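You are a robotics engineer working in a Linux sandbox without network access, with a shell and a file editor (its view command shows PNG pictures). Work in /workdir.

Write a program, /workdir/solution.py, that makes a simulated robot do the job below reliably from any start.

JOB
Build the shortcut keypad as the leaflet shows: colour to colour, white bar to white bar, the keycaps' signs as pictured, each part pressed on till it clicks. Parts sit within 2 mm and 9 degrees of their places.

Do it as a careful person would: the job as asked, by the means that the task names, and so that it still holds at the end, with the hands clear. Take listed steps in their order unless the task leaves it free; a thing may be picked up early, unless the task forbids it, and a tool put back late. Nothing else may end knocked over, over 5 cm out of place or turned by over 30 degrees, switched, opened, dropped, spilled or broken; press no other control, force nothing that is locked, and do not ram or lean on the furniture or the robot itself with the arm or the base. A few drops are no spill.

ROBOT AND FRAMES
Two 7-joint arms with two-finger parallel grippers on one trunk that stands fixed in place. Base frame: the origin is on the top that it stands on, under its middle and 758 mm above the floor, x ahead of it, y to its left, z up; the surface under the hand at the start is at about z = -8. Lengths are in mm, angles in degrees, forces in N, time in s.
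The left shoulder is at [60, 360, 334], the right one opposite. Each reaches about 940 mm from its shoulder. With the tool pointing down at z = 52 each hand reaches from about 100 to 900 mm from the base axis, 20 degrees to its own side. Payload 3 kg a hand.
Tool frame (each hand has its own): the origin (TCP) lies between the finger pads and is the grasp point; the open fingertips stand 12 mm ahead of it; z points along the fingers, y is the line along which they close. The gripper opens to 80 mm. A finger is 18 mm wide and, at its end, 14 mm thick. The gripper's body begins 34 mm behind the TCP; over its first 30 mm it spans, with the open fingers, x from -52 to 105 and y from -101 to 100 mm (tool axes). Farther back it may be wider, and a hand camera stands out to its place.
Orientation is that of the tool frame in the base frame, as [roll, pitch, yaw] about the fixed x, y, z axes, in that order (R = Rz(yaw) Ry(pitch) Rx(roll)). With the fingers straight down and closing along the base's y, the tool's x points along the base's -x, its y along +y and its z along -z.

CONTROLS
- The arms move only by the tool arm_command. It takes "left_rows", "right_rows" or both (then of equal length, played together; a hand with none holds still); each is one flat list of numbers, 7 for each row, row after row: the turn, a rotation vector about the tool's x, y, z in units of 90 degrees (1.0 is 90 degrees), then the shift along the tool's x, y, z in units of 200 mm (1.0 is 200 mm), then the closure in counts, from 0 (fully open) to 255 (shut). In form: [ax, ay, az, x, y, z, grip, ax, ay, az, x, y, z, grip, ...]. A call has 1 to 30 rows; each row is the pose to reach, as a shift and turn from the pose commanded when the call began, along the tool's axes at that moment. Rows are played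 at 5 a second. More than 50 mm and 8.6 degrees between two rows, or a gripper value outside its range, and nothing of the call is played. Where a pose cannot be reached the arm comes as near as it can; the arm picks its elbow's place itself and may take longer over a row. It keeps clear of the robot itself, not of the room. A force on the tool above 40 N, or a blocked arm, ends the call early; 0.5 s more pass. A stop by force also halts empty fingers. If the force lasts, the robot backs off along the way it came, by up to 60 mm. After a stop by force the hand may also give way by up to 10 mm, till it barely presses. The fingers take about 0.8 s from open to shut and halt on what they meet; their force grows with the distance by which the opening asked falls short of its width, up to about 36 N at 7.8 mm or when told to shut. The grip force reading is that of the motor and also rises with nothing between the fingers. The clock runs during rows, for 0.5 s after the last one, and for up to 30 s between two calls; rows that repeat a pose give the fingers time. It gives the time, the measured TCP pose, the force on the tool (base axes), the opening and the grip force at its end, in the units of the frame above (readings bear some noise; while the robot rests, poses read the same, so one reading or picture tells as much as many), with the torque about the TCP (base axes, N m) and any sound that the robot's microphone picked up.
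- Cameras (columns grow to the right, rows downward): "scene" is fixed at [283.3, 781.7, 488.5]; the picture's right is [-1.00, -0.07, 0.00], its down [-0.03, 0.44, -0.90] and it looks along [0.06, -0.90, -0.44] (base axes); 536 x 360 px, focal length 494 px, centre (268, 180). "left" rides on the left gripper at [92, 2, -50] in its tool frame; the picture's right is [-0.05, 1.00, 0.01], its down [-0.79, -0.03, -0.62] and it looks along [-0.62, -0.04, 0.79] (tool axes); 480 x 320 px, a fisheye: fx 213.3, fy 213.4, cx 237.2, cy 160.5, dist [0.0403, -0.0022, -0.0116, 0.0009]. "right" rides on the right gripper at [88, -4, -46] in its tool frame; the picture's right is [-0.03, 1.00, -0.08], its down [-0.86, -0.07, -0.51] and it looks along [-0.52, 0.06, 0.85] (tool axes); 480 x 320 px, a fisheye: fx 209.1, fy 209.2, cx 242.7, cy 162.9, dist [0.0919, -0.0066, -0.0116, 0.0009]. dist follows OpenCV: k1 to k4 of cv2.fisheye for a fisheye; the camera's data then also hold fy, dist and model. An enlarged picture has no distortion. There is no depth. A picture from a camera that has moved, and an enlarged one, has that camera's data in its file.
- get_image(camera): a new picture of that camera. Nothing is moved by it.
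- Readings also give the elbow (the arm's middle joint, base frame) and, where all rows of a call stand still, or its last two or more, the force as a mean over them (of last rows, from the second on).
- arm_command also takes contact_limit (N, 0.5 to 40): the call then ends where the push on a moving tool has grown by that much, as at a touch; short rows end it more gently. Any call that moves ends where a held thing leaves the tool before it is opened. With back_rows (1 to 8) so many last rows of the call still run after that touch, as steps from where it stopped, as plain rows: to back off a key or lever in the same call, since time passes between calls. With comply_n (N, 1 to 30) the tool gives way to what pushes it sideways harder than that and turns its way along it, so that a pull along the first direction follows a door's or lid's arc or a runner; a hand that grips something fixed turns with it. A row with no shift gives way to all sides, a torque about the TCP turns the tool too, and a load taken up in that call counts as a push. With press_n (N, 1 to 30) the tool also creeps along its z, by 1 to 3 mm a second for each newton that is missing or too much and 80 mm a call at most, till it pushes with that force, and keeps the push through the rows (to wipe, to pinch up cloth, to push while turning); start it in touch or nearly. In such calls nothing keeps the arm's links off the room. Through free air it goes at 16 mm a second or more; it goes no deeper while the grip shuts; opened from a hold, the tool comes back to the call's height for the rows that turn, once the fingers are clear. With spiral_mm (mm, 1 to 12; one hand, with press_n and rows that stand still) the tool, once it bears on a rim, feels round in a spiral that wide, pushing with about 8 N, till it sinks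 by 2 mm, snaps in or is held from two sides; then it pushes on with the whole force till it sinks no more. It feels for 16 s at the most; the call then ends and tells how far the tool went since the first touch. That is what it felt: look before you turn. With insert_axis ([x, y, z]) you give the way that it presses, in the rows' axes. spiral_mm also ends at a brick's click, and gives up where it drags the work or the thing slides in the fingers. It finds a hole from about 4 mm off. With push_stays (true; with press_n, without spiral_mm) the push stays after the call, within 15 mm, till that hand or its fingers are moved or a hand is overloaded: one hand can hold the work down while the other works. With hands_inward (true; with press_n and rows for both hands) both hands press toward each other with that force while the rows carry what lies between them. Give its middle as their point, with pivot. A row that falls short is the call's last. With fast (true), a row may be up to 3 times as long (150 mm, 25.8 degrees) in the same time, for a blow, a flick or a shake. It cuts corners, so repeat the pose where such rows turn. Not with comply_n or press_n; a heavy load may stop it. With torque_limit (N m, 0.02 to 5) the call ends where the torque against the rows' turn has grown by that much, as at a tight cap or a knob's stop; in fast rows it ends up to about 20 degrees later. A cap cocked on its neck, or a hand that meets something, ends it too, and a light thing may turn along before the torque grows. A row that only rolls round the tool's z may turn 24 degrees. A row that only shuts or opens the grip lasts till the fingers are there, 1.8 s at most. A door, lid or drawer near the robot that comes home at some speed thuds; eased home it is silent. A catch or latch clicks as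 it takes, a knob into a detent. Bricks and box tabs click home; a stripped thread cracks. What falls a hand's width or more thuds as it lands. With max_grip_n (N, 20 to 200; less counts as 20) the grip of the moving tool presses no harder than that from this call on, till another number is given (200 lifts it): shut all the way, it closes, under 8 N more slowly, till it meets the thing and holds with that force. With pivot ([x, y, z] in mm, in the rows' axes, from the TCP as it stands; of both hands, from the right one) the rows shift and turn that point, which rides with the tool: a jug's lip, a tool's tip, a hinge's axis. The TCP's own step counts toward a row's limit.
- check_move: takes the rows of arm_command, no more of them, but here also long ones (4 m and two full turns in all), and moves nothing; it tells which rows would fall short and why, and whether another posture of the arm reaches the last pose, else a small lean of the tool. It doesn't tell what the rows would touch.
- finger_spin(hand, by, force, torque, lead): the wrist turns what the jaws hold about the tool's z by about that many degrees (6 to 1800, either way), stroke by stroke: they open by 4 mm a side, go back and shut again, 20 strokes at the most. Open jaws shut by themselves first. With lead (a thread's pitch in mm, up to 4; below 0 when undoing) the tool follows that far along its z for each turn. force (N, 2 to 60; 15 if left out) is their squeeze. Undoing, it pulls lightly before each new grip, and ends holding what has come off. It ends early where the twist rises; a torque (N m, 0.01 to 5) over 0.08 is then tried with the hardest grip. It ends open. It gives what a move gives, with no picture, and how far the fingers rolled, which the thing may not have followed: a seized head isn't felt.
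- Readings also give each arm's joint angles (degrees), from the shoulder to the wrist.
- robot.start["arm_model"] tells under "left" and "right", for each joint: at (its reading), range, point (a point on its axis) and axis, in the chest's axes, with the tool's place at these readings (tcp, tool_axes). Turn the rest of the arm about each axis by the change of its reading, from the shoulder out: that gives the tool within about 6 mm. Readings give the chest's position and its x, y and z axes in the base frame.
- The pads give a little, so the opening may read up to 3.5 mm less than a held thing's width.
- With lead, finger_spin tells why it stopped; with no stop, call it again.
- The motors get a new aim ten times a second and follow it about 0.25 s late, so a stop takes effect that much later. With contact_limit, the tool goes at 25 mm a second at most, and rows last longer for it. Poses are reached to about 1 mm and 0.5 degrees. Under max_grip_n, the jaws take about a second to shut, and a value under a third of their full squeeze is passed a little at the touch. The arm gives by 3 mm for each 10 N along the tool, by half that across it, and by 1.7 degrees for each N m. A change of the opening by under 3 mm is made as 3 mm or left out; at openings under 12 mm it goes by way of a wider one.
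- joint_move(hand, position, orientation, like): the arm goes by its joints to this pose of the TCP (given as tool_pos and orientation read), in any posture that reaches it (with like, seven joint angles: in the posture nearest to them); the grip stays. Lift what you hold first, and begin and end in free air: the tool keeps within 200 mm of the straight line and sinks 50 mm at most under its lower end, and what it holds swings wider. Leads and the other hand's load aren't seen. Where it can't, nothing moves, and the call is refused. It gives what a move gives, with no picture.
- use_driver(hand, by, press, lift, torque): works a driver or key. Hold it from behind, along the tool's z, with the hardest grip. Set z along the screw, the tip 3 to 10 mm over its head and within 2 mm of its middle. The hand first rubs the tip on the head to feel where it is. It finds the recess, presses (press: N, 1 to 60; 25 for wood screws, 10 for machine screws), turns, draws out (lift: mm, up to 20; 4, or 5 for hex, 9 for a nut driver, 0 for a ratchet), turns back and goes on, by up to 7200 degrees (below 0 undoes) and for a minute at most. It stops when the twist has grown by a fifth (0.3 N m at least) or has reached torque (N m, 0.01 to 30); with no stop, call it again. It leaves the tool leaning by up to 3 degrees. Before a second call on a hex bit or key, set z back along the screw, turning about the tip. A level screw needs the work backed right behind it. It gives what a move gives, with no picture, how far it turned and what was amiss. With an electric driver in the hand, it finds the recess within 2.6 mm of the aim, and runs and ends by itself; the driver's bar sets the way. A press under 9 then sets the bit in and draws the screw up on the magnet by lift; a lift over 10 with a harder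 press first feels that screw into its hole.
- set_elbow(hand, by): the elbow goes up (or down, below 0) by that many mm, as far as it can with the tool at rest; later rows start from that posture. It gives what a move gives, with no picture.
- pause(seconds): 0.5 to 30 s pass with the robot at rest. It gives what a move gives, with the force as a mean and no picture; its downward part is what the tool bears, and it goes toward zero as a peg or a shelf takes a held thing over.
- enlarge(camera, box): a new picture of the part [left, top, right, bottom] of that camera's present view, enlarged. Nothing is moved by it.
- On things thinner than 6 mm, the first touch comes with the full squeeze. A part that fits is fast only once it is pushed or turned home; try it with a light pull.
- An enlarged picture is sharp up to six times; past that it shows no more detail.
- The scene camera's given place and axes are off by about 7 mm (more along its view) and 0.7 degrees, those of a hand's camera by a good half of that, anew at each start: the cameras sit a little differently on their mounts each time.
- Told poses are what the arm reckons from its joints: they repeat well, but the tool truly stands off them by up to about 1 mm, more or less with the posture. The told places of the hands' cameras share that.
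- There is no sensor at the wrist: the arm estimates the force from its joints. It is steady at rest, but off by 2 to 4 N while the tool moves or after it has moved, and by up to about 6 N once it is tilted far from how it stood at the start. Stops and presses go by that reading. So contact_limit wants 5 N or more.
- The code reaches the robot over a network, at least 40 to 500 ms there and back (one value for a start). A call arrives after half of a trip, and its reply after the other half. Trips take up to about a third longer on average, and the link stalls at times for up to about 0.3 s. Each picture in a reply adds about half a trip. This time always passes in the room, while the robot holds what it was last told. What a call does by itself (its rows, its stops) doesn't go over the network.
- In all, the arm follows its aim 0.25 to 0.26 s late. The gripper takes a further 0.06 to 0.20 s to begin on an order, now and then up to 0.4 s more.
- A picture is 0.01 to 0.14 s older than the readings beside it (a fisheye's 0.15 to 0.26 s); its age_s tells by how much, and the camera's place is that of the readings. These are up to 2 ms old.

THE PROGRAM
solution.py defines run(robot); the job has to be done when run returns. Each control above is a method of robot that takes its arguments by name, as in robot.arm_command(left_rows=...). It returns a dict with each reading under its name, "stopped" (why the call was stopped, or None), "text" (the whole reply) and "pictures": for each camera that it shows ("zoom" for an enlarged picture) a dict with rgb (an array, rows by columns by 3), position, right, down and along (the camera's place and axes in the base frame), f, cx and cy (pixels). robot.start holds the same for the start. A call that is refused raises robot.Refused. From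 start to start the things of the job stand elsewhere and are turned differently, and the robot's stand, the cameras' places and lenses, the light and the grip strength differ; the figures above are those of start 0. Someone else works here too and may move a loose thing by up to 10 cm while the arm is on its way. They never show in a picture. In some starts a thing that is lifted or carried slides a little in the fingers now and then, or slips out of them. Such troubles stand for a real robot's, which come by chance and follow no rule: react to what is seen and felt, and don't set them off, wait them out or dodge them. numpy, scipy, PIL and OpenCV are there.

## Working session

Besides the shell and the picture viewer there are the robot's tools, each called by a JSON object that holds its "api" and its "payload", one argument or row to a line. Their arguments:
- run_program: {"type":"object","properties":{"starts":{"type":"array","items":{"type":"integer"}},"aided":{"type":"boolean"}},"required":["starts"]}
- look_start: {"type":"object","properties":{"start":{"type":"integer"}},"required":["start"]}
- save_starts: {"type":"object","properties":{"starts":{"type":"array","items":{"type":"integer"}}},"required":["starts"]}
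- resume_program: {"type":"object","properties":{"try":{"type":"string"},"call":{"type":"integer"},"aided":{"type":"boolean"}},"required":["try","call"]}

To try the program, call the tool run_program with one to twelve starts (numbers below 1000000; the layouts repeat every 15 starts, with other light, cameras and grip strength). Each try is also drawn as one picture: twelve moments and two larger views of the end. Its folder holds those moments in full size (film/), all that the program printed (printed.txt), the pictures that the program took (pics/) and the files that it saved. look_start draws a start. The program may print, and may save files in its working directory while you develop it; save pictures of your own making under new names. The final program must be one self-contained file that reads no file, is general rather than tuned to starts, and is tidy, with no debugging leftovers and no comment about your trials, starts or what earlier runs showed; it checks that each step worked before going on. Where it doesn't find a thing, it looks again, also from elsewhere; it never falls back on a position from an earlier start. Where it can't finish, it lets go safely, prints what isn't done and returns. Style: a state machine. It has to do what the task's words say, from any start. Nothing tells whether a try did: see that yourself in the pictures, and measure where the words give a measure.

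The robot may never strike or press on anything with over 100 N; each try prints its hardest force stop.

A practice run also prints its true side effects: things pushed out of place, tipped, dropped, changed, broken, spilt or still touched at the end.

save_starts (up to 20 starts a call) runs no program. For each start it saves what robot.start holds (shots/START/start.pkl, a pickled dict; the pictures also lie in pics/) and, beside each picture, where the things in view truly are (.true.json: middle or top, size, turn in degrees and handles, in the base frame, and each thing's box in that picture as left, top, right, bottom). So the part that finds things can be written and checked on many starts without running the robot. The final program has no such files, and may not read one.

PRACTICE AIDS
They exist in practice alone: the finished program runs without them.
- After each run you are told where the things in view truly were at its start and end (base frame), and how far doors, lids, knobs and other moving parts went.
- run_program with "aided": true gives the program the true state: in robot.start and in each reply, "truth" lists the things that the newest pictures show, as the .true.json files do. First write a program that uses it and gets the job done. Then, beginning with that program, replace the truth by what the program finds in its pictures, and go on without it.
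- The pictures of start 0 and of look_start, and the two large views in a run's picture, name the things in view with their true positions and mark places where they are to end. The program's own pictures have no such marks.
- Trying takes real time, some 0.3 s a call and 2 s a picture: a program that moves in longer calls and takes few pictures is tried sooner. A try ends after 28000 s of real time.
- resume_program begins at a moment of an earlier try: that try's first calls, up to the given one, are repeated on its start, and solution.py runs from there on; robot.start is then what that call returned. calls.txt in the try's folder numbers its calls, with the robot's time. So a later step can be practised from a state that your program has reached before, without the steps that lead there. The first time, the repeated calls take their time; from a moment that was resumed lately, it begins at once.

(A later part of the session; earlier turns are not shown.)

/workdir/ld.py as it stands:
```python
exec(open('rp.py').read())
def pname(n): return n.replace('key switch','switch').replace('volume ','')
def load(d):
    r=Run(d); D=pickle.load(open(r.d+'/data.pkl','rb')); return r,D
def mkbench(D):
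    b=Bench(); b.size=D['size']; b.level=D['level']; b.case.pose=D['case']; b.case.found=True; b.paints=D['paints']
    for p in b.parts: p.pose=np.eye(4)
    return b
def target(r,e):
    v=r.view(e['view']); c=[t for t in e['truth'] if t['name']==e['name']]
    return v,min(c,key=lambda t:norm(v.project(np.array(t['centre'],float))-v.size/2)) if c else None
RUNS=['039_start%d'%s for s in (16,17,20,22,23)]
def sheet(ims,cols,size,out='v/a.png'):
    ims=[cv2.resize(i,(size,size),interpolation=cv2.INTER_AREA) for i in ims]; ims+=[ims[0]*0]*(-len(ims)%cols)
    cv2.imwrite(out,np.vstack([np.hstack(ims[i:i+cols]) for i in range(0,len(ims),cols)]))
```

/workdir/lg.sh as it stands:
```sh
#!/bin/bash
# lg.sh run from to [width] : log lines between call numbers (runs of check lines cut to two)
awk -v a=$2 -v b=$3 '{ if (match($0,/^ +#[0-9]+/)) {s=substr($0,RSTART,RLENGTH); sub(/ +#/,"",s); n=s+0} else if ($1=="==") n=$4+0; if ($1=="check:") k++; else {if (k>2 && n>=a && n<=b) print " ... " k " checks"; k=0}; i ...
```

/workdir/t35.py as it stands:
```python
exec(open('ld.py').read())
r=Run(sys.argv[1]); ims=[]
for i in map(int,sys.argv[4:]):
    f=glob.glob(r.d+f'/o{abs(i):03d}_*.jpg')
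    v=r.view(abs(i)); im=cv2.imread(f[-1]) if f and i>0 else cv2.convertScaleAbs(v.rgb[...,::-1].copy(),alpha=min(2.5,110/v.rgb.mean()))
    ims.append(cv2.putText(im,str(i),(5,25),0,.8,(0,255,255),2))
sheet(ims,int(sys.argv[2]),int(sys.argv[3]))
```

```bash
cd /workdir && ./lg.sh 072_start202 754 852 190 | grep -v " PART " | grep -E "find_loose|PLAN|TRUTH|contact|!!" | head -70
```

```text
!! Setback in carry: dropped green keycap
 find_loose v163 green keycap q=0.60 [252.44 117.37 17.91][ 0. 0. 101.3] d [ 0.34 1.67 -3.86][ 0. 0. 101.3] hue 0.17 tilt 0 under -0.3
 TRUTH tilt 34 err [13.4 10.4 -3.9]
 find_loose v165 green keycap q=0.66 [241.13 107.73 22.18][ 45.7 8.3 -155.8] d [0.72 7.52 0.41][ 45.7 8.3 -155.8] hue 0.00 tilt 33 under -0.3
 TRUTH tilt 34 err [-0.5 -0.2 -0.5]
 find_loose v166 green keycap q=0.41 [469.09 68.06 2.33][25.6 5.5 89.3] d [ 8.68 7.85 -19.43][25.6 5.5 89.3] hue 0.03 tilt 24 under -20.1
 TRUTH tilt 34 err [231.8 -40. -19.9]
 PLAN cost 6.2 left yaw None rest [202.03 -76.65 23.1 ][ 0. -0.8 179.7] grasp 0/-3 twist -62 radius 310 hand 99 fingers [21.31 0.46]
 find_loose v167 green keycap q=0.86 [241.2 106.8 22.1][ 45.8 6.6 -156.8] d [0.23 0.9 0.07][ 1.4 -0.2 -0.6] hue 0.00 tilt 33 under -0.3
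 TRUTH tilt 34 err [-0.5 -1. -0.5]
 find_loose v168 green keycap q=0.92 [241. 106.59 22.2 ][ 47.1 7. -156.2] d [0.16 0.15 0.22][-0.2 1. 0.1] hue 0.00 tilt 34 under -0.3
 TRUTH tilt 34 err [-0.7 -1.3 -0.5]
 #777 10r {'contact_limit': 8} [239.8, 105.9, 41.0] Fz 1.3 gap 21.8 ['stopped in row 9 (left hand): the force on the tool changed by as much as was asked; the commanded pose now li'] 
!! Setback in grip: the way down to the green keycap is blocked
 PLAN cost 18.7 left yaw None rest [200.73 -76.69 24.67][ 0.1 14.5 0.1] grasp -0/64 twist 117 radius 312 hand 71 fingers [21.24 -0.59]
 find_loose v170 green keycap q=0.81 [242.3 107.29 22.22][ 47.3 7.1 -156. ] d [-1.22 -0.28 -0.78][-0.1 0.2 0.2] hue 0.00 tilt 34 under -0.3
 TRUTH tilt 34 err [ 0.6 -0.6 -0.5]
 find_loose v171 green keycap q=0.77 [242.68 107.51 22.19][ 47. 7.4 -156.1] d [-0.34 -0.1 -0.26][-0.2 -0.2 -0.1] hue 0.00 tilt 33 under -0.3
 TRUTH tilt 34 err [ 1. -0.4 -0.5]
 #789 10r {'contact_limit': 8} [243.7, 106.7, 41.5] Fz 2.6 gap 21.8 ['stopped in row 9 (left hand): the force on the tool changed by as much as was asked; the commanded pose now li'] 
!! Setback in grip: the way down to the green keycap is blocked
 PLAN cost 19.0 left yaw None rest [203.84 -77.43 25.03][-31. 8.3 163. ] grasp 15/-32 twist -49 radius 311 hand 63 fingers [24. -0.23]
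 find_loose v173 green keycap q=0.83 [241.68 106.74 22.2 ][ 47.3 7.2 -156.2] d [0.98 0.44 0.66][ 0.2 0.2 -0.1] hue 0.00 tilt 34 under -0.3
 TRUTH tilt 34 err [-0.1 -1.1 -0.5]
 find_loose v174 green keycap q=0.80 [241.1 106.43 22.27][ 47.6 7.8 -155.8] d [0.5 0.12 0.42][-0.4 0.3 0.2] hue 0.00 tilt 34 under -0.3
 TRUTH tilt 34 err [-0.7 -1.5 -0.4]
 #801 10r {'contact_limit': 8} [243.6, 109.2, 38.5] Fz -0.2 gap 24.8 ['stopped in row 10 (left hand): the force on the tool changed by as much as was asked; the commanded pose now l'] 
!! Setback in grip: the way down to the green keycap is blocked
 PLAN cost 22.9 left yaw None rest [202.03 -76.68 23.47][ 0. -0.3 179.9] grasp 0/-4 twist -63 radius 311 hand 99 fingers [21.26 -0.57]
 find_loose v176 green keycap q=0.84 [241.17 106.91 22.17][ 46.5 6.4 -156.7] d [-0.11 -0.44 -0.21][ 1. -1.1 -0.3] hue 0.00 tilt 33 under -0.3
 TRUTH tilt 34 err [-0.5 -0.9 -0.5]
 find_loose v177 green keycap q=0.93 [241.11 106.73 22.29][ 47.7 6.6 -155.9] d [0.02 0.15 0.16][-0.1 1. 0.4] hue 0.00 tilt 34 under -0.3
 TRUTH tilt 34 err [-0.7 -1.1 -0.4]
 #817 10r {'contact_limit': 8} [240.7, 106.0, 41.0] Fz 1.0 gap 21.8 ['stopped in row 9 (left hand): the force on the tool changed by as much as was asked; the commanded pose now li'] 
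!! Setback in grip: the way down to the green keycap is blocked
 PLAN cost 24.5 left yaw None rest [200.69 -76.66 24.69][ 0.4 15. 0.2] grasp -0/64 twist 117 radius 311 hand 71 fingers [21.29 -0.38]
 find_loose v179 green keycap q=0.82 [242.3 107.42 22.23][ 47.5 7.2 -155.9] d [-1.08 -0.3 -0.8 ][-0.4 -0.1 -0.1] hue 0.00 tilt 34 under -0.3
 TRUTH tilt 34 err [ 0.5 -0.4 -0.5]
 find_loose v180 green keycap q=0.73 [242.79 107.6 22.18][ 46.9 7.4 -156.1] d [-0.4 -0.02 -0.33][-0.2 -0.4 -0. ] hue 0.03 tilt 33 under -0.3
 TRUTH tilt 34 err [ 1.1 -0.3 -0.5]
 #828 10r {'contact_limit': 8} [243.5, 107.7, 41.3] Fz 1.3 gap 21.8 ['stopped in row 9 (left hand): the force on the tool changed by as much as was asked; the commanded pose now li'] 
!! Setback in grip: the way down to the green keycap is blocked
 PLAN cost 26.6 left yaw None rest [203.84 -77.43 25.03][-30.9 8.4 163. ] grasp 15/-32 twist -49 radius 311 hand 63 fingers [23.99 -0.19]
 find_loose v182 green keycap q=0.82 [241.57 106.8 22.24][ 47.5 7.1 -156. ] d [1.14 0.39 0.82][0.3 0.4 0. ] hue 0.00 tilt 34 under -0.3
 TRUTH tilt 34 err [-0.2 -1.1 -0.5]
 find_loose v183 green keycap q=0.81 [241.4 106.51 22.29][ 48.3 7.4 -155.8] d [0.18 0.22 0.17][-0.1 0.6 -0.1] hue 0.00 tilt 34 under -0.3
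 TRUTH tilt 34 err [-0.4 -1.4 -0.4]
 #841 10r {'contact_limit': 8} [244.4, 109.0, 38.4] Fz 0.7 gap 24.8 ['stopped in row 9 (left hand): the force on the tool changed by as much as was asked; the commanded pose now li'] 
!! Setback in grip: the way down to the green keycap is blocked
 PLAN cost 30.0 left yaw None rest [202.03 -76.7 23.59][ -0. -0. -180.] grasp -0/-4 twist -63 radius 311 hand 99 fingers [21.22 -0.49]
 find_loose v185 green keycap q=0.86 [241.06 106.97 22.19][ 46.7 6.5 -156.6] d [ 0.21 -0.54 0.03][ 0.5 -1.2 -0.1] hue 0.00 tilt 33 under -0.3
 TRUTH tilt 34 err [-0.7 -0.8 -0.5]
 find_loose v186 green keycap q=0.92 [241.2 106.81 22.29][ 47.8 6.8 -155.9] d [-0.13 0.2 0.03][-0.2 0.8 0.3] hue 0.00 tilt 34 under -0.3
 TRUTH tilt 34 err [-0.6 -1. -0.4]
 #852 10r {'contact_limit': 8} [240.2, 106.7, 41.4] Fz 1.5 gap 21.8 ['stopped in row 8 (left hand): the force on the tool changed by as much as was asked; the commanded pose now li'] 
!! Setback in grip: the way down to the green keycap is blocked
!! GAVE UP green keycap
 PLAN cost 0.0 left yaw 270 rest None grasp 37/0 twist -20 radius 479 hand 49 fingers [32.31 99. ]
```

```bash
cd /workdir && ./lg.sh 072_start203 755 897 190 | grep -v " PART " | grep -E "find_loose.*(purple|orange) keycap q=0.[4-9]|PLAN|contact|!!" | head -60
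```

```text
!! Setback in carry: dropped purple keycap
 find_loose v189 purple keycap q=0.41 [352.98 68.43 19.82][ 16.7 -97.5 14.1] d [-0.56 6.53 4.12][ 16.7 -97.5 14.1] hue 0.34 tilt 99 under -0.3
 find_loose v190 purple keycap q=0.51 [460.7 -49.75 0.48][-21.6 -97.9 -18.3] d [ 13.16 -5.65 -15.21][-21.6 -97.9 -18.3] hue 0.05 tilt 100 under -19.8
 find_loose v190 purple keycap q=0.99 [371.88 -43.8 -7.56][ 0. 0. -31.4] d [ 2.34 -9.7 -23.25][ 0. 0. -31.4] hue 0.01 tilt 0 under -19.8
!! Setback in choose: there is no safe way to take the purple keycap
 find_loose v193 purple keycap q=0.54 [475.38 4.58 2.01][106.1 -24.6 -23.2] d [ 10.32 10.38 -13.68][106.1 -24.6 -23.2] hue 0.03 tilt 108 under -19.8
 find_loose v194 purple keycap q=0.91 [371.79 -43.45 -7.55][ 0. 0. -32.5] d [ -3.26 2.35 -23.25][ 0. 0. -32.5] hue 0.01 tilt 0 under -19.8
!! Setback in choose: there is no safe way to take the purple keycap
 find_loose v196 purple keycap q=0.41 [354. 57.96 21.38][-108.3 -17.7 13.7] d [ 0.24 -5.84 5.69][-108.3 -17.7 13.7] hue 0.24 tilt 109 under -0.3
 find_loose v196 purple keycap q=0.95 [371.74 -44.76 -7.55][ 0. 0. -31.8] d [ -0.02 -18.56 -23.25][ 0. 0. -31.8] hue 0.00 tilt 0 under -19.8
!! Setback in choose: there is no safe way to take the purple keycap
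 find_loose v203 purple keycap q=0.62 [470.27 -46.43 0.36][ 94.3 -34.3 -29.6] d [ 20.31 -2.38 -15.33][ 94.3 -34.3 -29.6] hue 0.03 tilt 99 under -19.8
 find_loose v203 purple keycap q=0.86 [372.3 -43.76 -7.56][ 0. 0. 57.8] d [ 10.33 -9.71 -23.25][ 0. 0. 57.8] hue 0.01 tilt 0 under -19.8
!! Setback in choose: there is no safe way to take the purple keycap
!! GAVE UP purple keycap
 PLAN cost 0.0 left yaw 0 rest None grasp -37/0 twist -18 radius 474 hand 98 fingers [31.94 99. ]
 find_loose v208 orange keycap q=0.98 [236.54 -80.28 15.71][ 0. 0. -4.1] d [-0.45 -0.04 0.03][0. 0. 0.4] hue 0.02 tilt 0 under 3.5
 find_loose v209 orange keycap q=0.85 [236.02 -80.63 15.71][ 0. 0. -4.4] d [-0.49 -0.38 0. ][ 0. 0. -0.3] hue 0.06 tilt 0 under 3.5
 #827 10r {'contact_limit': 8} [236.2, -80.9, 28.8] Fz 0.2 gap 32.0 
!! Setback in carry: dropped orange keycap
 find_loose v212 orange keycap q=0.68 [341.68 -31.19 0.46][96.7 -2.8 -3.9] d [ 1.18 1.01 -15.23][96.7 -2.8 -3.9] hue 0.03 tilt 97 under -19.8
 find_loose v213 orange keycap q=0.57 [473.18 -28.09 0.35][ 94.2 -34.6 -29.7] d [ 14.68 2.1 -15.35][ 94.2 -34.6 -29.7] hue 0.03 tilt 99 under -19.8
 PLAN cost 29.9 left yaw None rest [ 289.03 -112.99 23.66][ 38.8 95.4 104.1] grasp 1/-83 twist 5 radius 479 hand 0 fingers [26.19 8.01]
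 find_loose v214 orange keycap q=0.77 [340.91 -31.32 0.37][96.2 -3.2 -2.6] d [-0.75 -0.09 0.2 ][-0.5 0.6 1. ] hue 0.02 tilt 96 under -19.8
 find_loose v215 orange keycap q=0.84 [340.8 -32.37 0.41][97.1 -2.8 -1.7] d [-0.04 0.15 1.04][0.9 0.8 0.2] hue 0.01 tilt 97 under -19.8
 #852 18r {'contact_limit': 8} [341.3, -29.5, 14.9] Fz -0.7 gap 26.2 ['stopped in row 18 (left hand): the force on the tool changed by as much as was asked; the commanded pose now l'] 
!! Setback in grip: the way down to the orange keycap is blocked
 PLAN cost 35.3 left yaw None rest [ 240.21 -147.94 24.26][45.8 88.6 88.8] grasp -31/-59 twist -24 radius 483 hand 3 fingers [23.1 2.32]
 find_loose v216 orange keycap q=0.85 [340.61 -31.24 0.37][96.4 -2.8 -2.7] d [-0.26 -0.18 -1.11][-0.6 -0.7 -0.5] hue 0.02 tilt 96 under -19.8
 find_loose v217 orange keycap q=0.89 [340.21 -32.03 0.36][96.6 -3.1 -2.5] d [-0.35 0.09 0.81][ 0.2 -0. 0.3] hue 0.01 tilt 97 under -19.8
 #862 18r {'contact_limit': 8} [344.8, -30.1, 16.0] Fz 1.1 gap 23.2 ['stopped in row 16 (left hand): the force on the tool changed by as much as was asked; the commanded pose now l'] 
!! Setback in grip: the way down to the orange keycap is blocked
 PLAN cost 37.4 left yaw None rest [ 289.03 -112.99 23.56][ 39.6 95.5 104.8] grasp -0/-83 twist 6 radius 479 hand 1 fingers [25.98 6.59]
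 find_loose v218 orange keycap q=0.82 [340.95 -31.28 0.39][96.3 -3.1 -2.4] d [ 0.7 -0.07 -0.79][-0.3 0.1 0.2] hue 0.02 tilt 96 under -19.8
 find_loose v219 orange keycap q=0.83 [340.79 -31.87 0.39][97.1 -3. -2.1] d [-0.13 0.07 0.59][0.8 0.2 0. ] hue 0.01 tilt 97 under -19.8
 #873 18r {'contact_limit': 8} [342.0, -28.9, 15.6] Fz 1.8 gap 26.2 ['stopped in row 17 (left hand): the force on the tool changed by as much as was asked; the commanded pose now l'] 
!! Setback in grip: the way down to the orange keycap is blocked
 PLAN cost 43.3 left yaw None rest [ 240.21 -147.94 24.27][45.7 88.6 88.7] grasp -30/-59 twist -24 radius 483 hand 3 fingers [25.52 2.24]
 find_loose v220 orange keycap q=0.81 [340.75 -31.13 0.41][96.6 -2.6 -3. ] d [-0.08 -0.07 -0.73][-0.4 -0.3 -0.8] hue 0.02 tilt 97 under -19.8
 find_loose v221 orange keycap q=0.84 [340.35 -31.81 0.38][96.7 -3. -2.3] d [-0.36 0.05 0.7 ][0.1 0.1 0.7] hue 0.01 tilt 97 under -19.8
 #884 18r {'contact_limit': 8} [344.6, -30.6, 15.6] Fz 0.8 gap 26.2 ['stopped in row 17 (left hand): the force on the tool changed by as much as was asked; the commanded pose now l'] 
!! Setback in grip: the way down to the orange keycap is blocked
 PLAN cost 45.2 left yaw None rest [ 289.03 -113. 23.57][ 39.8 95.5 104.9] grasp -0/-83 twist 6 radius 479 hand 1 fingers [26.01 6.77]
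 find_loose v222 orange keycap q=0.81 [340.81 -31.04 0.39][96.4 -3.1 -2.4] d [ 0.42 -0.09 -0.78][-0.3 -0.1 0.1] hue 0.02 tilt 96 under -19.8
 find_loose v223 orange keycap q=0.84 [340.92 -32.2 0.36][97. -3. -2.5] d [0.18 0.1 1.14][ 0.5 0. -0.2] hue 0.01 tilt 97 under -19.8
 #895 18r {'contact_limit': 8} [341.6, -29.5, 15.8] Fz 1.3 gap 26.2 ['stopped in row 17 (left hand): the force on the tool changed by as much as was asked; the commanded pose now l'] 
!! Setback in grip: the way down to the orange keycap is blocked
!! Setback in choose: there is no safe way to take the orange keycap
```

```bash
cd /workdir && python t35.py 072_start202 4 330 167 168 171 174; cp v/a.png v/b.png; python t35.py 072_start203 4 330 214 215 216 217; python -c "
import cv2,numpy as np
cv2.imwrite('v/a.png',np.vstack([cv2.imread('v/b.png'),cv2.imread('v/a.png')]))"
```

```text
(no output)
```

View /workdir/v/a.png

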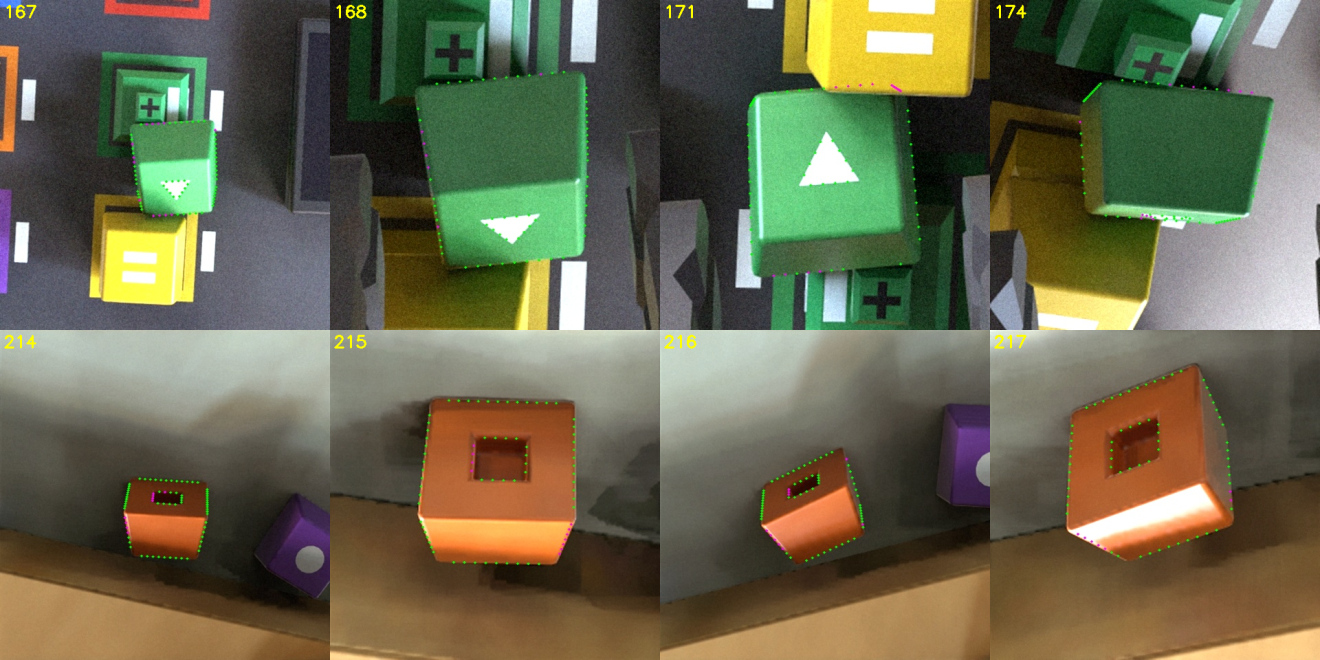

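View /workdir/runs/072_start203/film.png

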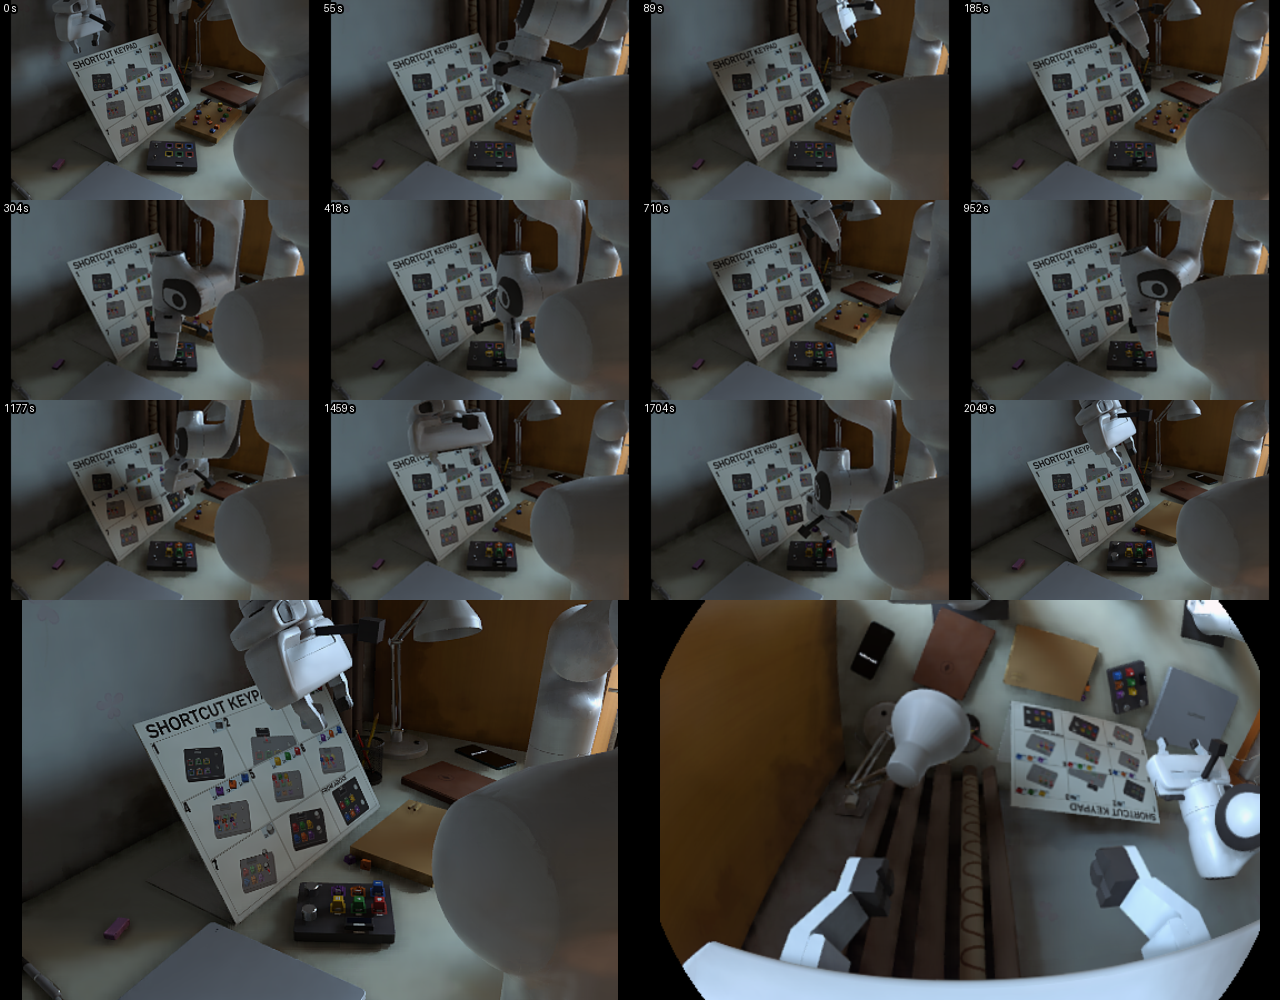

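```bash
cd /workdir && ./lg.sh 072_start205 1299 1409 170 | grep -v " PART " | grep -A1 -E "find_loose.* q=0.[4-9]|PLAN|contact|!!" | grep -E "find_loose.* q=0.[4-9]|PLAN|contact|!!|TRUTH" | sed 's/ d \[.*hue/ hue/' | head -60; echo; ./lg.sh 072_start197 96 160 170 | grep -v " PART " | grep -A1 -E "find_loose.* q=0.[4-9]|PLAN|contact|!!" | grep -E "find_loose.* q=0.[4-9]|PLAN|contact|!!|TRUTH|== sl" | sed 's/ d \[.*hue/ hue/' | head -70
```

```text
!! Setback in carry: dropped knob
 find_loose v401 knob q=0.52 [301.81 136.09 13.4 ][ 0. 0. -0.] hue 0.85 tilt 0 under -0.3
 TRUTH tilt 0 err [ 0.8 1.1 -2.9]
 find_loose v401 knob q=0.46 [270.96 90.07 23.49][ -0.4 -88. -0.7] hue 0.00 tilt 88 under -0.3
 TRUTH tilt 0 err [-37.7 -44.8 -0.2]
 PLAN cost 19.2 right yaw None rest [288.32 -66.4 27.35][ 98.9 -40.9 102.3] grasp 0/0 twist -21 radius 490 hand 99 fingers [20.01 2.83]
!! Setback in approach: the knob is not where it was
 find_loose v406 knob q=0.80 [301.06 137.72 13.4 ][ 0. 0. -0.] hue 0.40 tilt 0 under -0.3
 TRUTH tilt 0 err [ 0.1 2.7 -2.9]
 find_loose v408 knob q=0.41 [236.3 150.48 23.48][ 4.1 87.4 -4.4] hue 0.00 tilt 87 under -0.3
 TRUTH tilt 0 err [-57.1 14.8 -0.2]
 find_loose v412 knob q=0.54 [301.67 134.63 13.4 ][0. 0. 0.] hue 0.75 tilt 0 under -0.3
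 TRUTH tilt 0 err [ 0.7 -0.4 -2.9]
 find_loose v412 knob q=0.47 [282.39 179.42 3.45][77. -0.6 -0.4] hue 0.00 tilt 77 under -20.1
 TRUTH tilt 0 err [-18.7 36.9 -18.8]
 PLAN cost 18.8 right yaw None rest [ 277.74 -118.78 26.41][ -0.2 -96.7 -151.7] grasp -0/-77 twist 157 radius 581 hand 79 fingers [24.19 1.78]
!! Setback in approach: the knob is not where it was
 find_loose v419 knob q=0.56 [302.67 136.08 13.4 ][ 0. 0. -0.] hue 0.59 tilt 0 under -0.3
 TRUTH tilt 0 err [ 1.7 1.1 -2.9]
 find_loose v424 knob q=0.60 [300.65 136.04 13.4 ][ 0. 0. -0.] hue 0.88 tilt 0 under -0.3
 TRUTH tilt 0 err [-0.3 1. -2.9]
 find_loose v425 knob q=0.50 [253.48 64.71 23.48][87.4 -1.2 -1.2] hue 0.00 tilt 87 under -0.3
 TRUTH tilt 0 err [-47.7 -78. -0.2]
 PLAN cost 12.5 right yaw None rest [295.73 -68.54 22.29][ 26.2 -14.6 -4.1] grasp 12/69 twist -6 radius 456 hand 99 fingers [27.26 1.22]
!! Setback in approach: the knob is not where it was
 find_loose v430 knob q=0.61 [301.34 135.38 13.4 ][ 0. 0. -0.] hue 0.90 tilt 0 under -0.3
 TRUTH tilt 0 err [ 0.3 0.4 -2.9]
 find_loose v436 knob q=0.54 [301.15 136.97 13.4 ][ 0. 0. -0.] hue 0.78 tilt 0 under -0.3
 TRUTH tilt 0 err [ 0.1 2. -2.9]
 find_loose v437 knob q=0.45 [499.07 68.85 7.66][107. -14.6 -11. ] hue 0.00 tilt 108 under -20.1
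 TRUTH tilt 86 err [103.1 -29.2 1.3]
 find_loose v439 knob q=0.41 [202.08 95.76 26.81][104.5 -0.9 -1.2] hue 0.00 tilt 104 under -0.3
 TRUTH tilt 0 err [-99.1 -46.7 0.9]
 find_loose v441 knob q=0.71 [301.73 135.2 13.4 ][ 0. 0. -0.] hue 0.53 tilt 0 under -0.3
 TRUTH tilt 0 err [ 0.7 0.2 -2.9]
 find_loose v441 knob q=0.43 [201.28 88.73 27.03][-105.6 0.1 -0.1] hue 0.00 tilt 106 under -0.3
 TRUTH tilt 0 err [-99.7 -38.9 1. ]
 PLAN cost 20.7 right yaw None rest [259.17 -50.41 28.24][ -43.2 -104.4 98.1] grasp 0/-74 twist -28 radius 473 hand 99 fingers [26.59 3.01]
!! Setback in approach: the knob is not where it was
 find_loose v446 knob q=0.62 [301.43 135.76 13.4 ][0. 0. 0.] hue 0.93 tilt 0 under -0.3
 TRUTH tilt 0 err [ 0.4 0.8 -2.9]
 find_loose v448 knob q=0.50 [390.89 84.59 3.7 ][-85.4 23.3 -23.9] hue 0.00 tilt 88 under -20.1
 TRUTH tilt 86 err [0.8 0.2 0. ]
 PLAN cost 27.1 right yaw None rest [ 285.05 -109.74 27.25][-47.8 -76.7 77.4] grasp 30/-30 twist -99 radius 559 hand 28 fingers [31.97 57.99]
 find_loose v450 knob q=0.61 [390.34 84.39 3.67][-83.4 21.8 -23.3] hue 0.00 tilt 85 under -20.1
 TRUTH tilt 86 err [0.1 0.1 0.3]
 find_loose v451 knob q=0.76 [390.3 84.52 3.68][-83.9 21.3 -22.8] hue 0.00 tilt 86 under -20.1
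 TRUTH tilt 86 err [-0.1 0.3 0.2]
 #1406 16r {'contact_limit': 8} [389.5, 90.4, 12.7] Fz 0.4 gap 32.3 
!! Setback in grip: the fingers missed the knob
!! GAVE UP knob

!! Setback in carry: dropped display
 find_loose v27 display q=0.47 [353.47 114.58 19.55][-61.6 49.6 -61.4] hue 0.00 tilt 75 under -0.3
 TRUTH tilt 180 err [-4.2 61.3 21.4]
 find_loose v27 display q=0.51 [319.78 114.65 11.8 ][ 0. 0. 112.8] hue 0.00 tilt 0 under -0.3
 TRUTH tilt 180 err [-44.2 59.6 18.6]
 find_loose v28 display q=0.47 [282.03 97.7 11.8 ][ 0. 0. 113.] hue 0.00 tilt 0 under -0.3
 TRUTH tilt 180 err [-82. 42.7 18.6]
 find_loose v27 display q=0.44 [311.1 129.6 18.88][-35.1 27.2 98.5] hue 0.00 tilt 39 under -0.3
 TRUTH tilt 180 err [-53.9 78.7 24.2]
 find_loose v29 display q=0.40 [331.37 87.48 11.8 ][ 0. 0. 112.6] hue 0.00 tilt 0 under -0.3
 TRUTH tilt 180 err [-32.6 32.5 18.6]
 PLAN cost 0.0 left yaw 0 rest None grasp 0/0 twist -69 radius 357 hand 89 fingers [48.4 27.04]
 find_loose v31 display q=0.44 [325.05 118.93 11.8 ][ 0. 0. 112.9] hue 0.00 tilt 0 under -0.3
 TRUTH tilt 180 err [-38.9 63.9 18.6]
!! Setback in approach: the display is not where it was
 find_loose v34 display q=0.47 [367.03 112.7 11.81][ 0. 0. 112.8] hue 0.00 tilt 0 under -0.3
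 TRUTH tilt 180 err [ 3. 57.7 18.6]
 find_loose v35 display q=0.46 [280.95 119.31 18.83][ 33.7 -28.3 97.6] hue 0.00 tilt 39 under -0.3
 TRUTH tilt 180 err [-82.2 60.2 24.1]
 find_loose v34 display q=0.44 [332.61 108.86 23.57][ 36.3 44.9 -70.7] hue 0.00 tilt 54 under -0.3
 TRUTH tilt 180 err [-30.2 48.5 27.6]
 find_loose v36 display q=0.51 [352.65 147.84 19.11][ 38.8 -25.8 107.5] hue 0.02 tilt 40 under -0.3
 TRUTH tilt 180 err [-9.7 88.9 24.3]
 find_loose v36 display q=0.49 [318.05 135.14 16.03][ 10.1 23.5 -68.2] hue 0.00 tilt 24 under -0.3
 TRUTH tilt 180 err [-44.5 77.8 22.2]
 find_loose v34 display q=0.61 [364.35 54.44 6.07][ 34.1 176.3 -0.2] hue 0.00 tilt 180 under -19.7
 TRUTH tilt 180 err [ 0.4 -0.6 -0.7]
 PLAN cost 25.2 left yaw None rest [270.45 -30.42 40.67][ -67.5 -116.5 -68.2] grasp 32/12 twist 38 radius 426 hand 64 fingers [39.69 1.78]
 find_loose v38 display q=0.77 [364.48 54.23 6.3 ][ 33.1 176.2 -1.5] hue 0.00 tilt 179 under -19.7
 TRUTH tilt 180 err [ 0.5 -0.9 -0.5]
 find_loose v39 display q=0.60 [364.89 53.91 6.12][ 32.9 176.5 -0.7] hue 0.00 tilt 179 under -19.7
 TRUTH tilt 180 err [ 0.9 -1.2 -0.6]
 #130 18r {'contact_limit': 8} [361.4, 58.4, 7.1] Fz 0.3 gap 39.6 
!! Setback in grip: the fingers missed the display
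 find_loose v41 display q=0.42 [377.53 108.56 23.18][ 115.6 22.4 -113.5] hue 0.10 tilt 91 under -8.5
 TRUTH tilt 180 err [ 5.3 53.9 23.1]
 find_loose v42 display q=0.40 [546.72 96.47 -7.64][ 0. 0. -19.] hue 0.00 tilt 0 under -19.7
 TRUTH tilt 180 err [180.7 44.5 -0.9]
 find_loose v43 display q=0.63 [513.15 -53.65 14.32][ 62.8 -109.4 -34.7] hue 0.00 tilt 123 under -19.7
 TRUTH tilt 180 err [ 141.4 -105.6 10.7]
 find_loose v44 display q=0.48 [330.8 88.29 11.8 ][ 0. 0. 113.] hue 0.00 tilt 0 under -0.3
 TRUTH tilt 180 err [-35.2 36.3 18.6]
 find_loose v45 display q=0.43 [352.35 140.42 11.8 ][ 0. 0. -67.2] hue 0.00 tilt 0 under -0.3
 TRUTH tilt 180 err [-13.6 88.4 18.6]
 find_loose v46 display q=0.55 [280.26 99.48 21.91][ 0. 0. 113.2] hue 0.00 tilt 0 under 9.8
 TRUTH tilt 180 err [-85.7 47.5 28.7]
 find_loose v41 display q=0.65 [366.25 52.12 6.21][ 78.6 161. -0.2] hue 0.00 tilt 179 under -19.7
 TRUTH tilt 180 err [ 0.3 0.1 -0.6]
 find_loose v42 display q=0.46 [510.36 61.49 16.18][ -15.5 -121.8 -11.3] hue 0.00 tilt 122 under -19.7
 TRUTH tilt 180 err [138.9 11.2 12.6]
 #148 10r {'contact_limit': 8} [322.9, 196.0, 28.2] Fz 1.3 gap 29.2 [ 32 14 -1 169 -1 -2 -34] E[191 278 622]
 #150 4r {'contact_limit': 12} [319.2, 204.3, 29.5] Fz -1.6 gap 5.2 
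!! GAVE UP display
 PLAN cost 0.2 left yaw 0 rest None grasp -0/0 twist 14 radius 423 hand 99 fingers [23.77 11.13]
```

```bash
cd /workdir && ./lg.sh 072_start196 240 375 150 | grep -v " PART " | grep -v "check (" | sed 's/ d \[.*hue/ hue/' | cut -c1-150 | head -110
```

```text
 #240 6r [327.5, -144.5, 32.3] Fz 0.9 gap 0.0 
 #241 3r [327.4, -144.4, 54.9] Fz -1.0 gap 0.0 
 #242 2r [327.4, -144.3, 54.8] Fz -1.0 gap 30.0 
== check call 242 t=546 real=1100 right yellow switch
 find v49 case q=0.98 [ 299.87 -159.49 10.34][ 0. 0. 20.4] d [-0.1 -0.33 -0.06][ 0. 0. -0.] 
 settle v50 yellow switch q=0.95 [ 328.56 -148.84 5.61][-0. -0. 20.4] hue 0.00 tilt 0 under -4.8
 TRUTH tilt 0 err [-0.4 0.2 0. ]
 settle v50 yellow switch q=0.95 [ 328.54 -148.84 5.62][-0. -0. 20.4] hue 0.00 tilt 0 under -4.8
 TRUTH tilt 0 err [-0.5 0.2 0. ]
 settle v50 yellow switch q=0.47 [ 330.15 -148.23 5.77][-0. 0. 20.4] hue 0.00 tilt 0 under -4.6
 TRUTH tilt 0 err [1.2 0.8 0.2]
 settle v50 yellow switch q=0.49 [ 330.98 -147.91 5.76][-0. -0. 20.4] hue 0.00 tilt 0 under -4.6
 TRUTH tilt 0 err [2. 1.1 0.2]
 settle v50 yellow switch q=0.40 [ 331.46 -147.73 5.82][-0. 0. 20.5] hue 0.00 tilt 0 under -4.6
 TRUTH tilt 0 err [2.5 1.3 0.2]
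 settle v50 yellow switch q=0.35 [ 331.69 -147.6 6.41][-0. -0. 20.5] hue 0.00 tilt 0 under -4.0
 TRUTH tilt 0 err [2.7 1.4 0.8]
 STAND yellow switch -0.1 [-0.2 -0.03 0.12][-0. -0. -0.1]
== approach call 244 t=546 real=1102 right green switch
 PLAN cost 0.0 right yaw 0 rest None grasp 0/0 twist -43 radius 298 hand 99 fingers [24.09 9.25]
 #247 12r [403.7, -418.2, 97.9] Fz 0.1 gap 24.0 [ -2 -1 -8 165 -1 16 -1] E[ 135 -374 652]
 find_loose v51 green switch q=0.95 [ 353.84 -411.04 13.98][ 0. 0. -8.2] hue 0.00 tilt 0 under 3.6
 TRUTH tilt 0 err [-0.2 -0. 0.4]
 #250 6r [354.0, -410.7, 47.6] Fz 1.6 gap 24.0 [ -8 7 2 172 13 1 -11] E[ 181 -375 637]
 #251 joint_move [ 16 9 -14 169 44 4 -33] [187.1, -344.3, 633.9] 
 find_loose v52 green switch q=0.97 [ 354.07 -411.13 13.98][ 0. 0. -8.2] hue 0.00 tilt 0 under 3.6
 TRUTH tilt 0 err [ 0.1 -0.1 0.4]
== grip call 252 t=556 real=1110 right green switch
 #254 3r [354.0, -411.5, 47.6] Fz 1.5 gap 24.0 
 CENTRE 0.6 [ 354.07 -411.13 32.34] calls 1 first [-0.07 0.63] left [-0.07 -0.37]
 #255 10r {'contact_limit': 8} [354.4, -411.2, 40.8] Fz 2.4 gap 24.0 ['stopped in row 7 (right hand): the force on the tool changed by as much as was 
!! Setback in grip: the way down to the green switch is blocked
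== recover call 255 t=560 real=1114 right green switch
 #256 3r [354.0, -411.2, 55.4] Fz -1.8 gap 24.0 
== approach call 256 t=561 real=1120 right green switch
 PLAN cost 3.3 right yaw None rest [ 352.93 -490.45 13.98][ 0. 0. -30.] grasp 0/0 twist 47 radius 298 hand 99 fingers [19.09 2.03]
 #259 15r [360.7, -361.6, 97.2] Fz -0.6 gap 19.0 [ 29 -8 -36 173 -20 14 -69] E[ 101 -392 656]
 #260 joint_move [ 58 -15 -72 171 -46 20 -51] [96.0, -449.1, 646.0] 
 find_loose v53 green switch q=0.94 [ 354.12 -410.53 13.98][ 0. 0. -8.1] hue 0.00 tilt 0 under 3.6
 TRUTH tilt 0 err [0.1 0.5 0.4]
 #263 6r [353.7, -410.2, 47.3] Fz 1.4 gap 19.0 [ 27 10 -23 168 51 5 -128] E[ 189 -330 633]
 find_loose v54 green switch q=0.99 [ 353.68 -410.82 13.98][ 0. 0. -8.1] hue 0.00 tilt 0 under 3.6
 TRUTH tilt 0 err [-0.3 0.2 0.4]
== grip call 264 t=574 real=1133 right green switch
 #266 3r [353.8, -411.1, 47.0] Fz 0.2 gap 19.0 
 CENTRE 0.6 [ 353.68 -410.82 32.34] calls 1 first [0.02 0.62] left [ 0.12 -0.28]
 #267 10r {'contact_limit': 8} [353.9, -411.1, 32.3] Fz 2.0 gap 19.0 
 #268 2r [353.8, -411.0, 32.4] Fz 2.2 gap 14.0 
 #269 3r [353.8, -410.7, 55.5] Fz -1.7 gap 14.0 
== set_down call 269 t=582 real=1140 right green switch
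 #271 6r [353.2, -491.7, 50.6] Fz 15.1 gap 14.0 [ 20 11 -32 165 48 8 -119] E[ 198 -356 630]
 #272 10r {'contact_limit': 8} [353.3, -492.1, 50.1] Fz 0.5 gap 14.0 ['stopped in row 3 (right hand): the force on the tool changed by as much as was 
!! Setback in set_down: something lies under the green switch
== recover call 272 t=585 real=1146 right green switch
 #273 2r [353.8, -490.9, 55.3] Fz -1.0 gap 14.0 
== set_down call 273 t=586 real=1147 right green switch
 #275 7r [360.4, -394.5, 48.3] Fz 1.3 gap 14.0 [ 24 9 -18 168 44 4 -128] E[ 187 -332 634]
 #276 10r {'contact_limit': 8} [360.7, -394.7, 40.9] Fz 1.1 gap 14.0 ['stopped in row 6 (right hand): the force on the tool changed by as much as was 
!! Setback in set_down: something lies under the green switch
== recover call 276 t=591 real=1152 right green switch
 #277 3r [360.1, -394.5, 55.3] Fz -1.4 gap 14.0 
== set_down call 277 t=592 real=1154 right green switch
 #279 6r [381.0, -326.9, 48.8] Fz 1.1 gap 14.0 [ 35 10 -19 166 38 6 -112] E[ 184 -306 631]
 #280 9r {'contact_limit': 8} [381.6, -326.6, 32.7] Fz 0.5 gap 14.0 [ 27 14 -9 163 47 4 -119] E[ 206 -301 620]
 #281 2r [381.6, -326.6, 32.8] Fz 0.5 gap 24.0 
 #282 3r [381.3, -326.8, 55.6] Fz -1.7 gap 24.0 
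== approach call 282 t=600 real=1161 right green switch
 PLAN cost 0.0 right yaw 0 rest None grasp 0/0 twist -51 radius 323 hand 99 fingers [21.49 3.1 ]
 #285 15r [431.8, -326.9, 97.4] Fz -0.8 gap 21.0 [ 73 5 -64 160 16 18 -6] E[ 150 -320 645]
 #286 joint_move [ 15 2 -10 161 2 18 4] [153.1, -348.9, 646.8] 
 find_loose v55 green switch q=0.94 [ 381.09 -325.95 13.98][ 0. 0. -0.3] hue 0.00 tilt 0 under 3.6
 TRUTH tilt 0 err [0.1 0.1 0.4]
 #289 6r [381.1, -326.9, 47.0] Fz -0.1 gap 21.0 [ 12 9 -3 168 11 3 -1] E[ 190 -337 633]
 find_loose v56 green switch q=0.97 [ 381.28 -325.69 13.98][ 0. 0. -0.3] hue 0.00 tilt 0 under 3.6
 TRUTH tilt 0 err [0.3 0.3 0.4]
== grip call 290 t=610 real=1170 right green switch
 #292 3r [381.4, -325.2, 47.0] Fz -0.9 gap 21.0 
 CENTRE 0.6 [ 381.28 -325.69 32.34] calls 1 first [-0.18 -1.21] left [0.12 0.49]
 #293 10r {'contact_limit': 8} [381.0, -325.2, 32.2] Fz 0.5 gap 21.0 
 #294 2r [381.0, -325.1, 32.2] Fz 0.6 gap 14.0 
 #295 3r [381.2, -325.3, 55.4] Fz -1.6 gap 14.0 
 #298 9r [300.3, -160.6, 47.1] Fz 0.2 gap 14.0 
 #299 2r [300.4, -160.7, 47.1] Fz 0.8 gap 20.0 
 #300 3r [300.4, -160.7, 47.1] Fz 0.8 gap 20.0 
 DROPPED green switch 1.8
!! Setback in carry: dropped green switch
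== recover call 300 t=624 real=1183 right green switch
 #301 2r [300.4, -160.7, 55.3] Fz -1.4 gap 20.0 
== survey call 301 t=625 real=1184 right green switch
 #304 10r [329.7, -163.6, 296.4] Fz -2.0 gap 79.5 [ 32 -20 -3 143 12 81 24] E[ 35 -380 659]
 find_loose v58 green switch q=0.72 [ 285.39 -118.05 13.92][39.8 8. 19.4] hue 0.00 tilt 40 under -0.3
 TRUTH tilt 41 err [ 0.2 -0.5 2.6]
 find_loose v58 green switch q=0.22 [ 289.98 -209.91 10.1 ][ -0. -0. -160.] hue 0.24 tilt 0 under -0.3
 TRUTH tilt 41 err [ 3. -87.9 0.5]
 find_loose v58 green switch q=0.28 [ 338.09 -181.06 32.64][ 80. 115. -32.4] hue 0.20 tilt 136 under 10.0
 TRUTH tilt 41 err [ 52.9 -63.9 10.3]
 find_loose v58 green switch q=0.27 [ 272.67 -170.31 10.1 ][ 0. 0. 110.5] hue 0.14 tilt 0 under -0.3
 TRUTH tilt 41 err [-14.3 -48.3 0.5]
 find_loose v58 green switch q=0.46 [ 296.98 -163.31 20.44][ 0. 0. 110.4] hue 0.00 tilt 0 under 10.0
 TRUTH tilt 41 err [ 10. -41.3 10.9]
 find_loose v58 green switch q=0.20 [ 312.31 -196.2 10.1 ][ 0. 0. 110.5] hue 0.15 tilt 0 under -0.3
 TRUTH tilt 41 err [ 25.3 -74.2 0.5]
 find_loose v59 green switch q=0.02 [460.25 -35.08 2.44][-133.4 -29.2 11.9] hue 0.26 tilt 136 under -20.2
 TRUTH tilt 41 err [171.1 91.6 -19.9]
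== approach call 307 t=628 real=1529 right green switch
 PLAN cost 11.8 right yaw None rest [ 380.84 -326.45 14.04][-0. 0.6 -0.6] grasp 0/40 twist 20 radius 327 hand 99 fingers [24.3 19.83]
 #310 18r [271.4, -80.1, 97.7] Fz 0.5 gap 24.0 [ 49 -1 4 165 0 16 -58] E[ 106 -298 651]
 find_loose v60 green switch q=0.90 [ 285.79 -118.33 13.86][40.2 7.3 19.5] hue 0.00 tilt 41 under -0.3
 TRUTH tilt 41 err [ 0.5 -0.9 2.5]
 #313 6r [288.1, -126.3, 47.5] Fz 1.7 gap 24.0 [ 45 9 0 168 -2 2 -63] E[ 153 -265 632]
```

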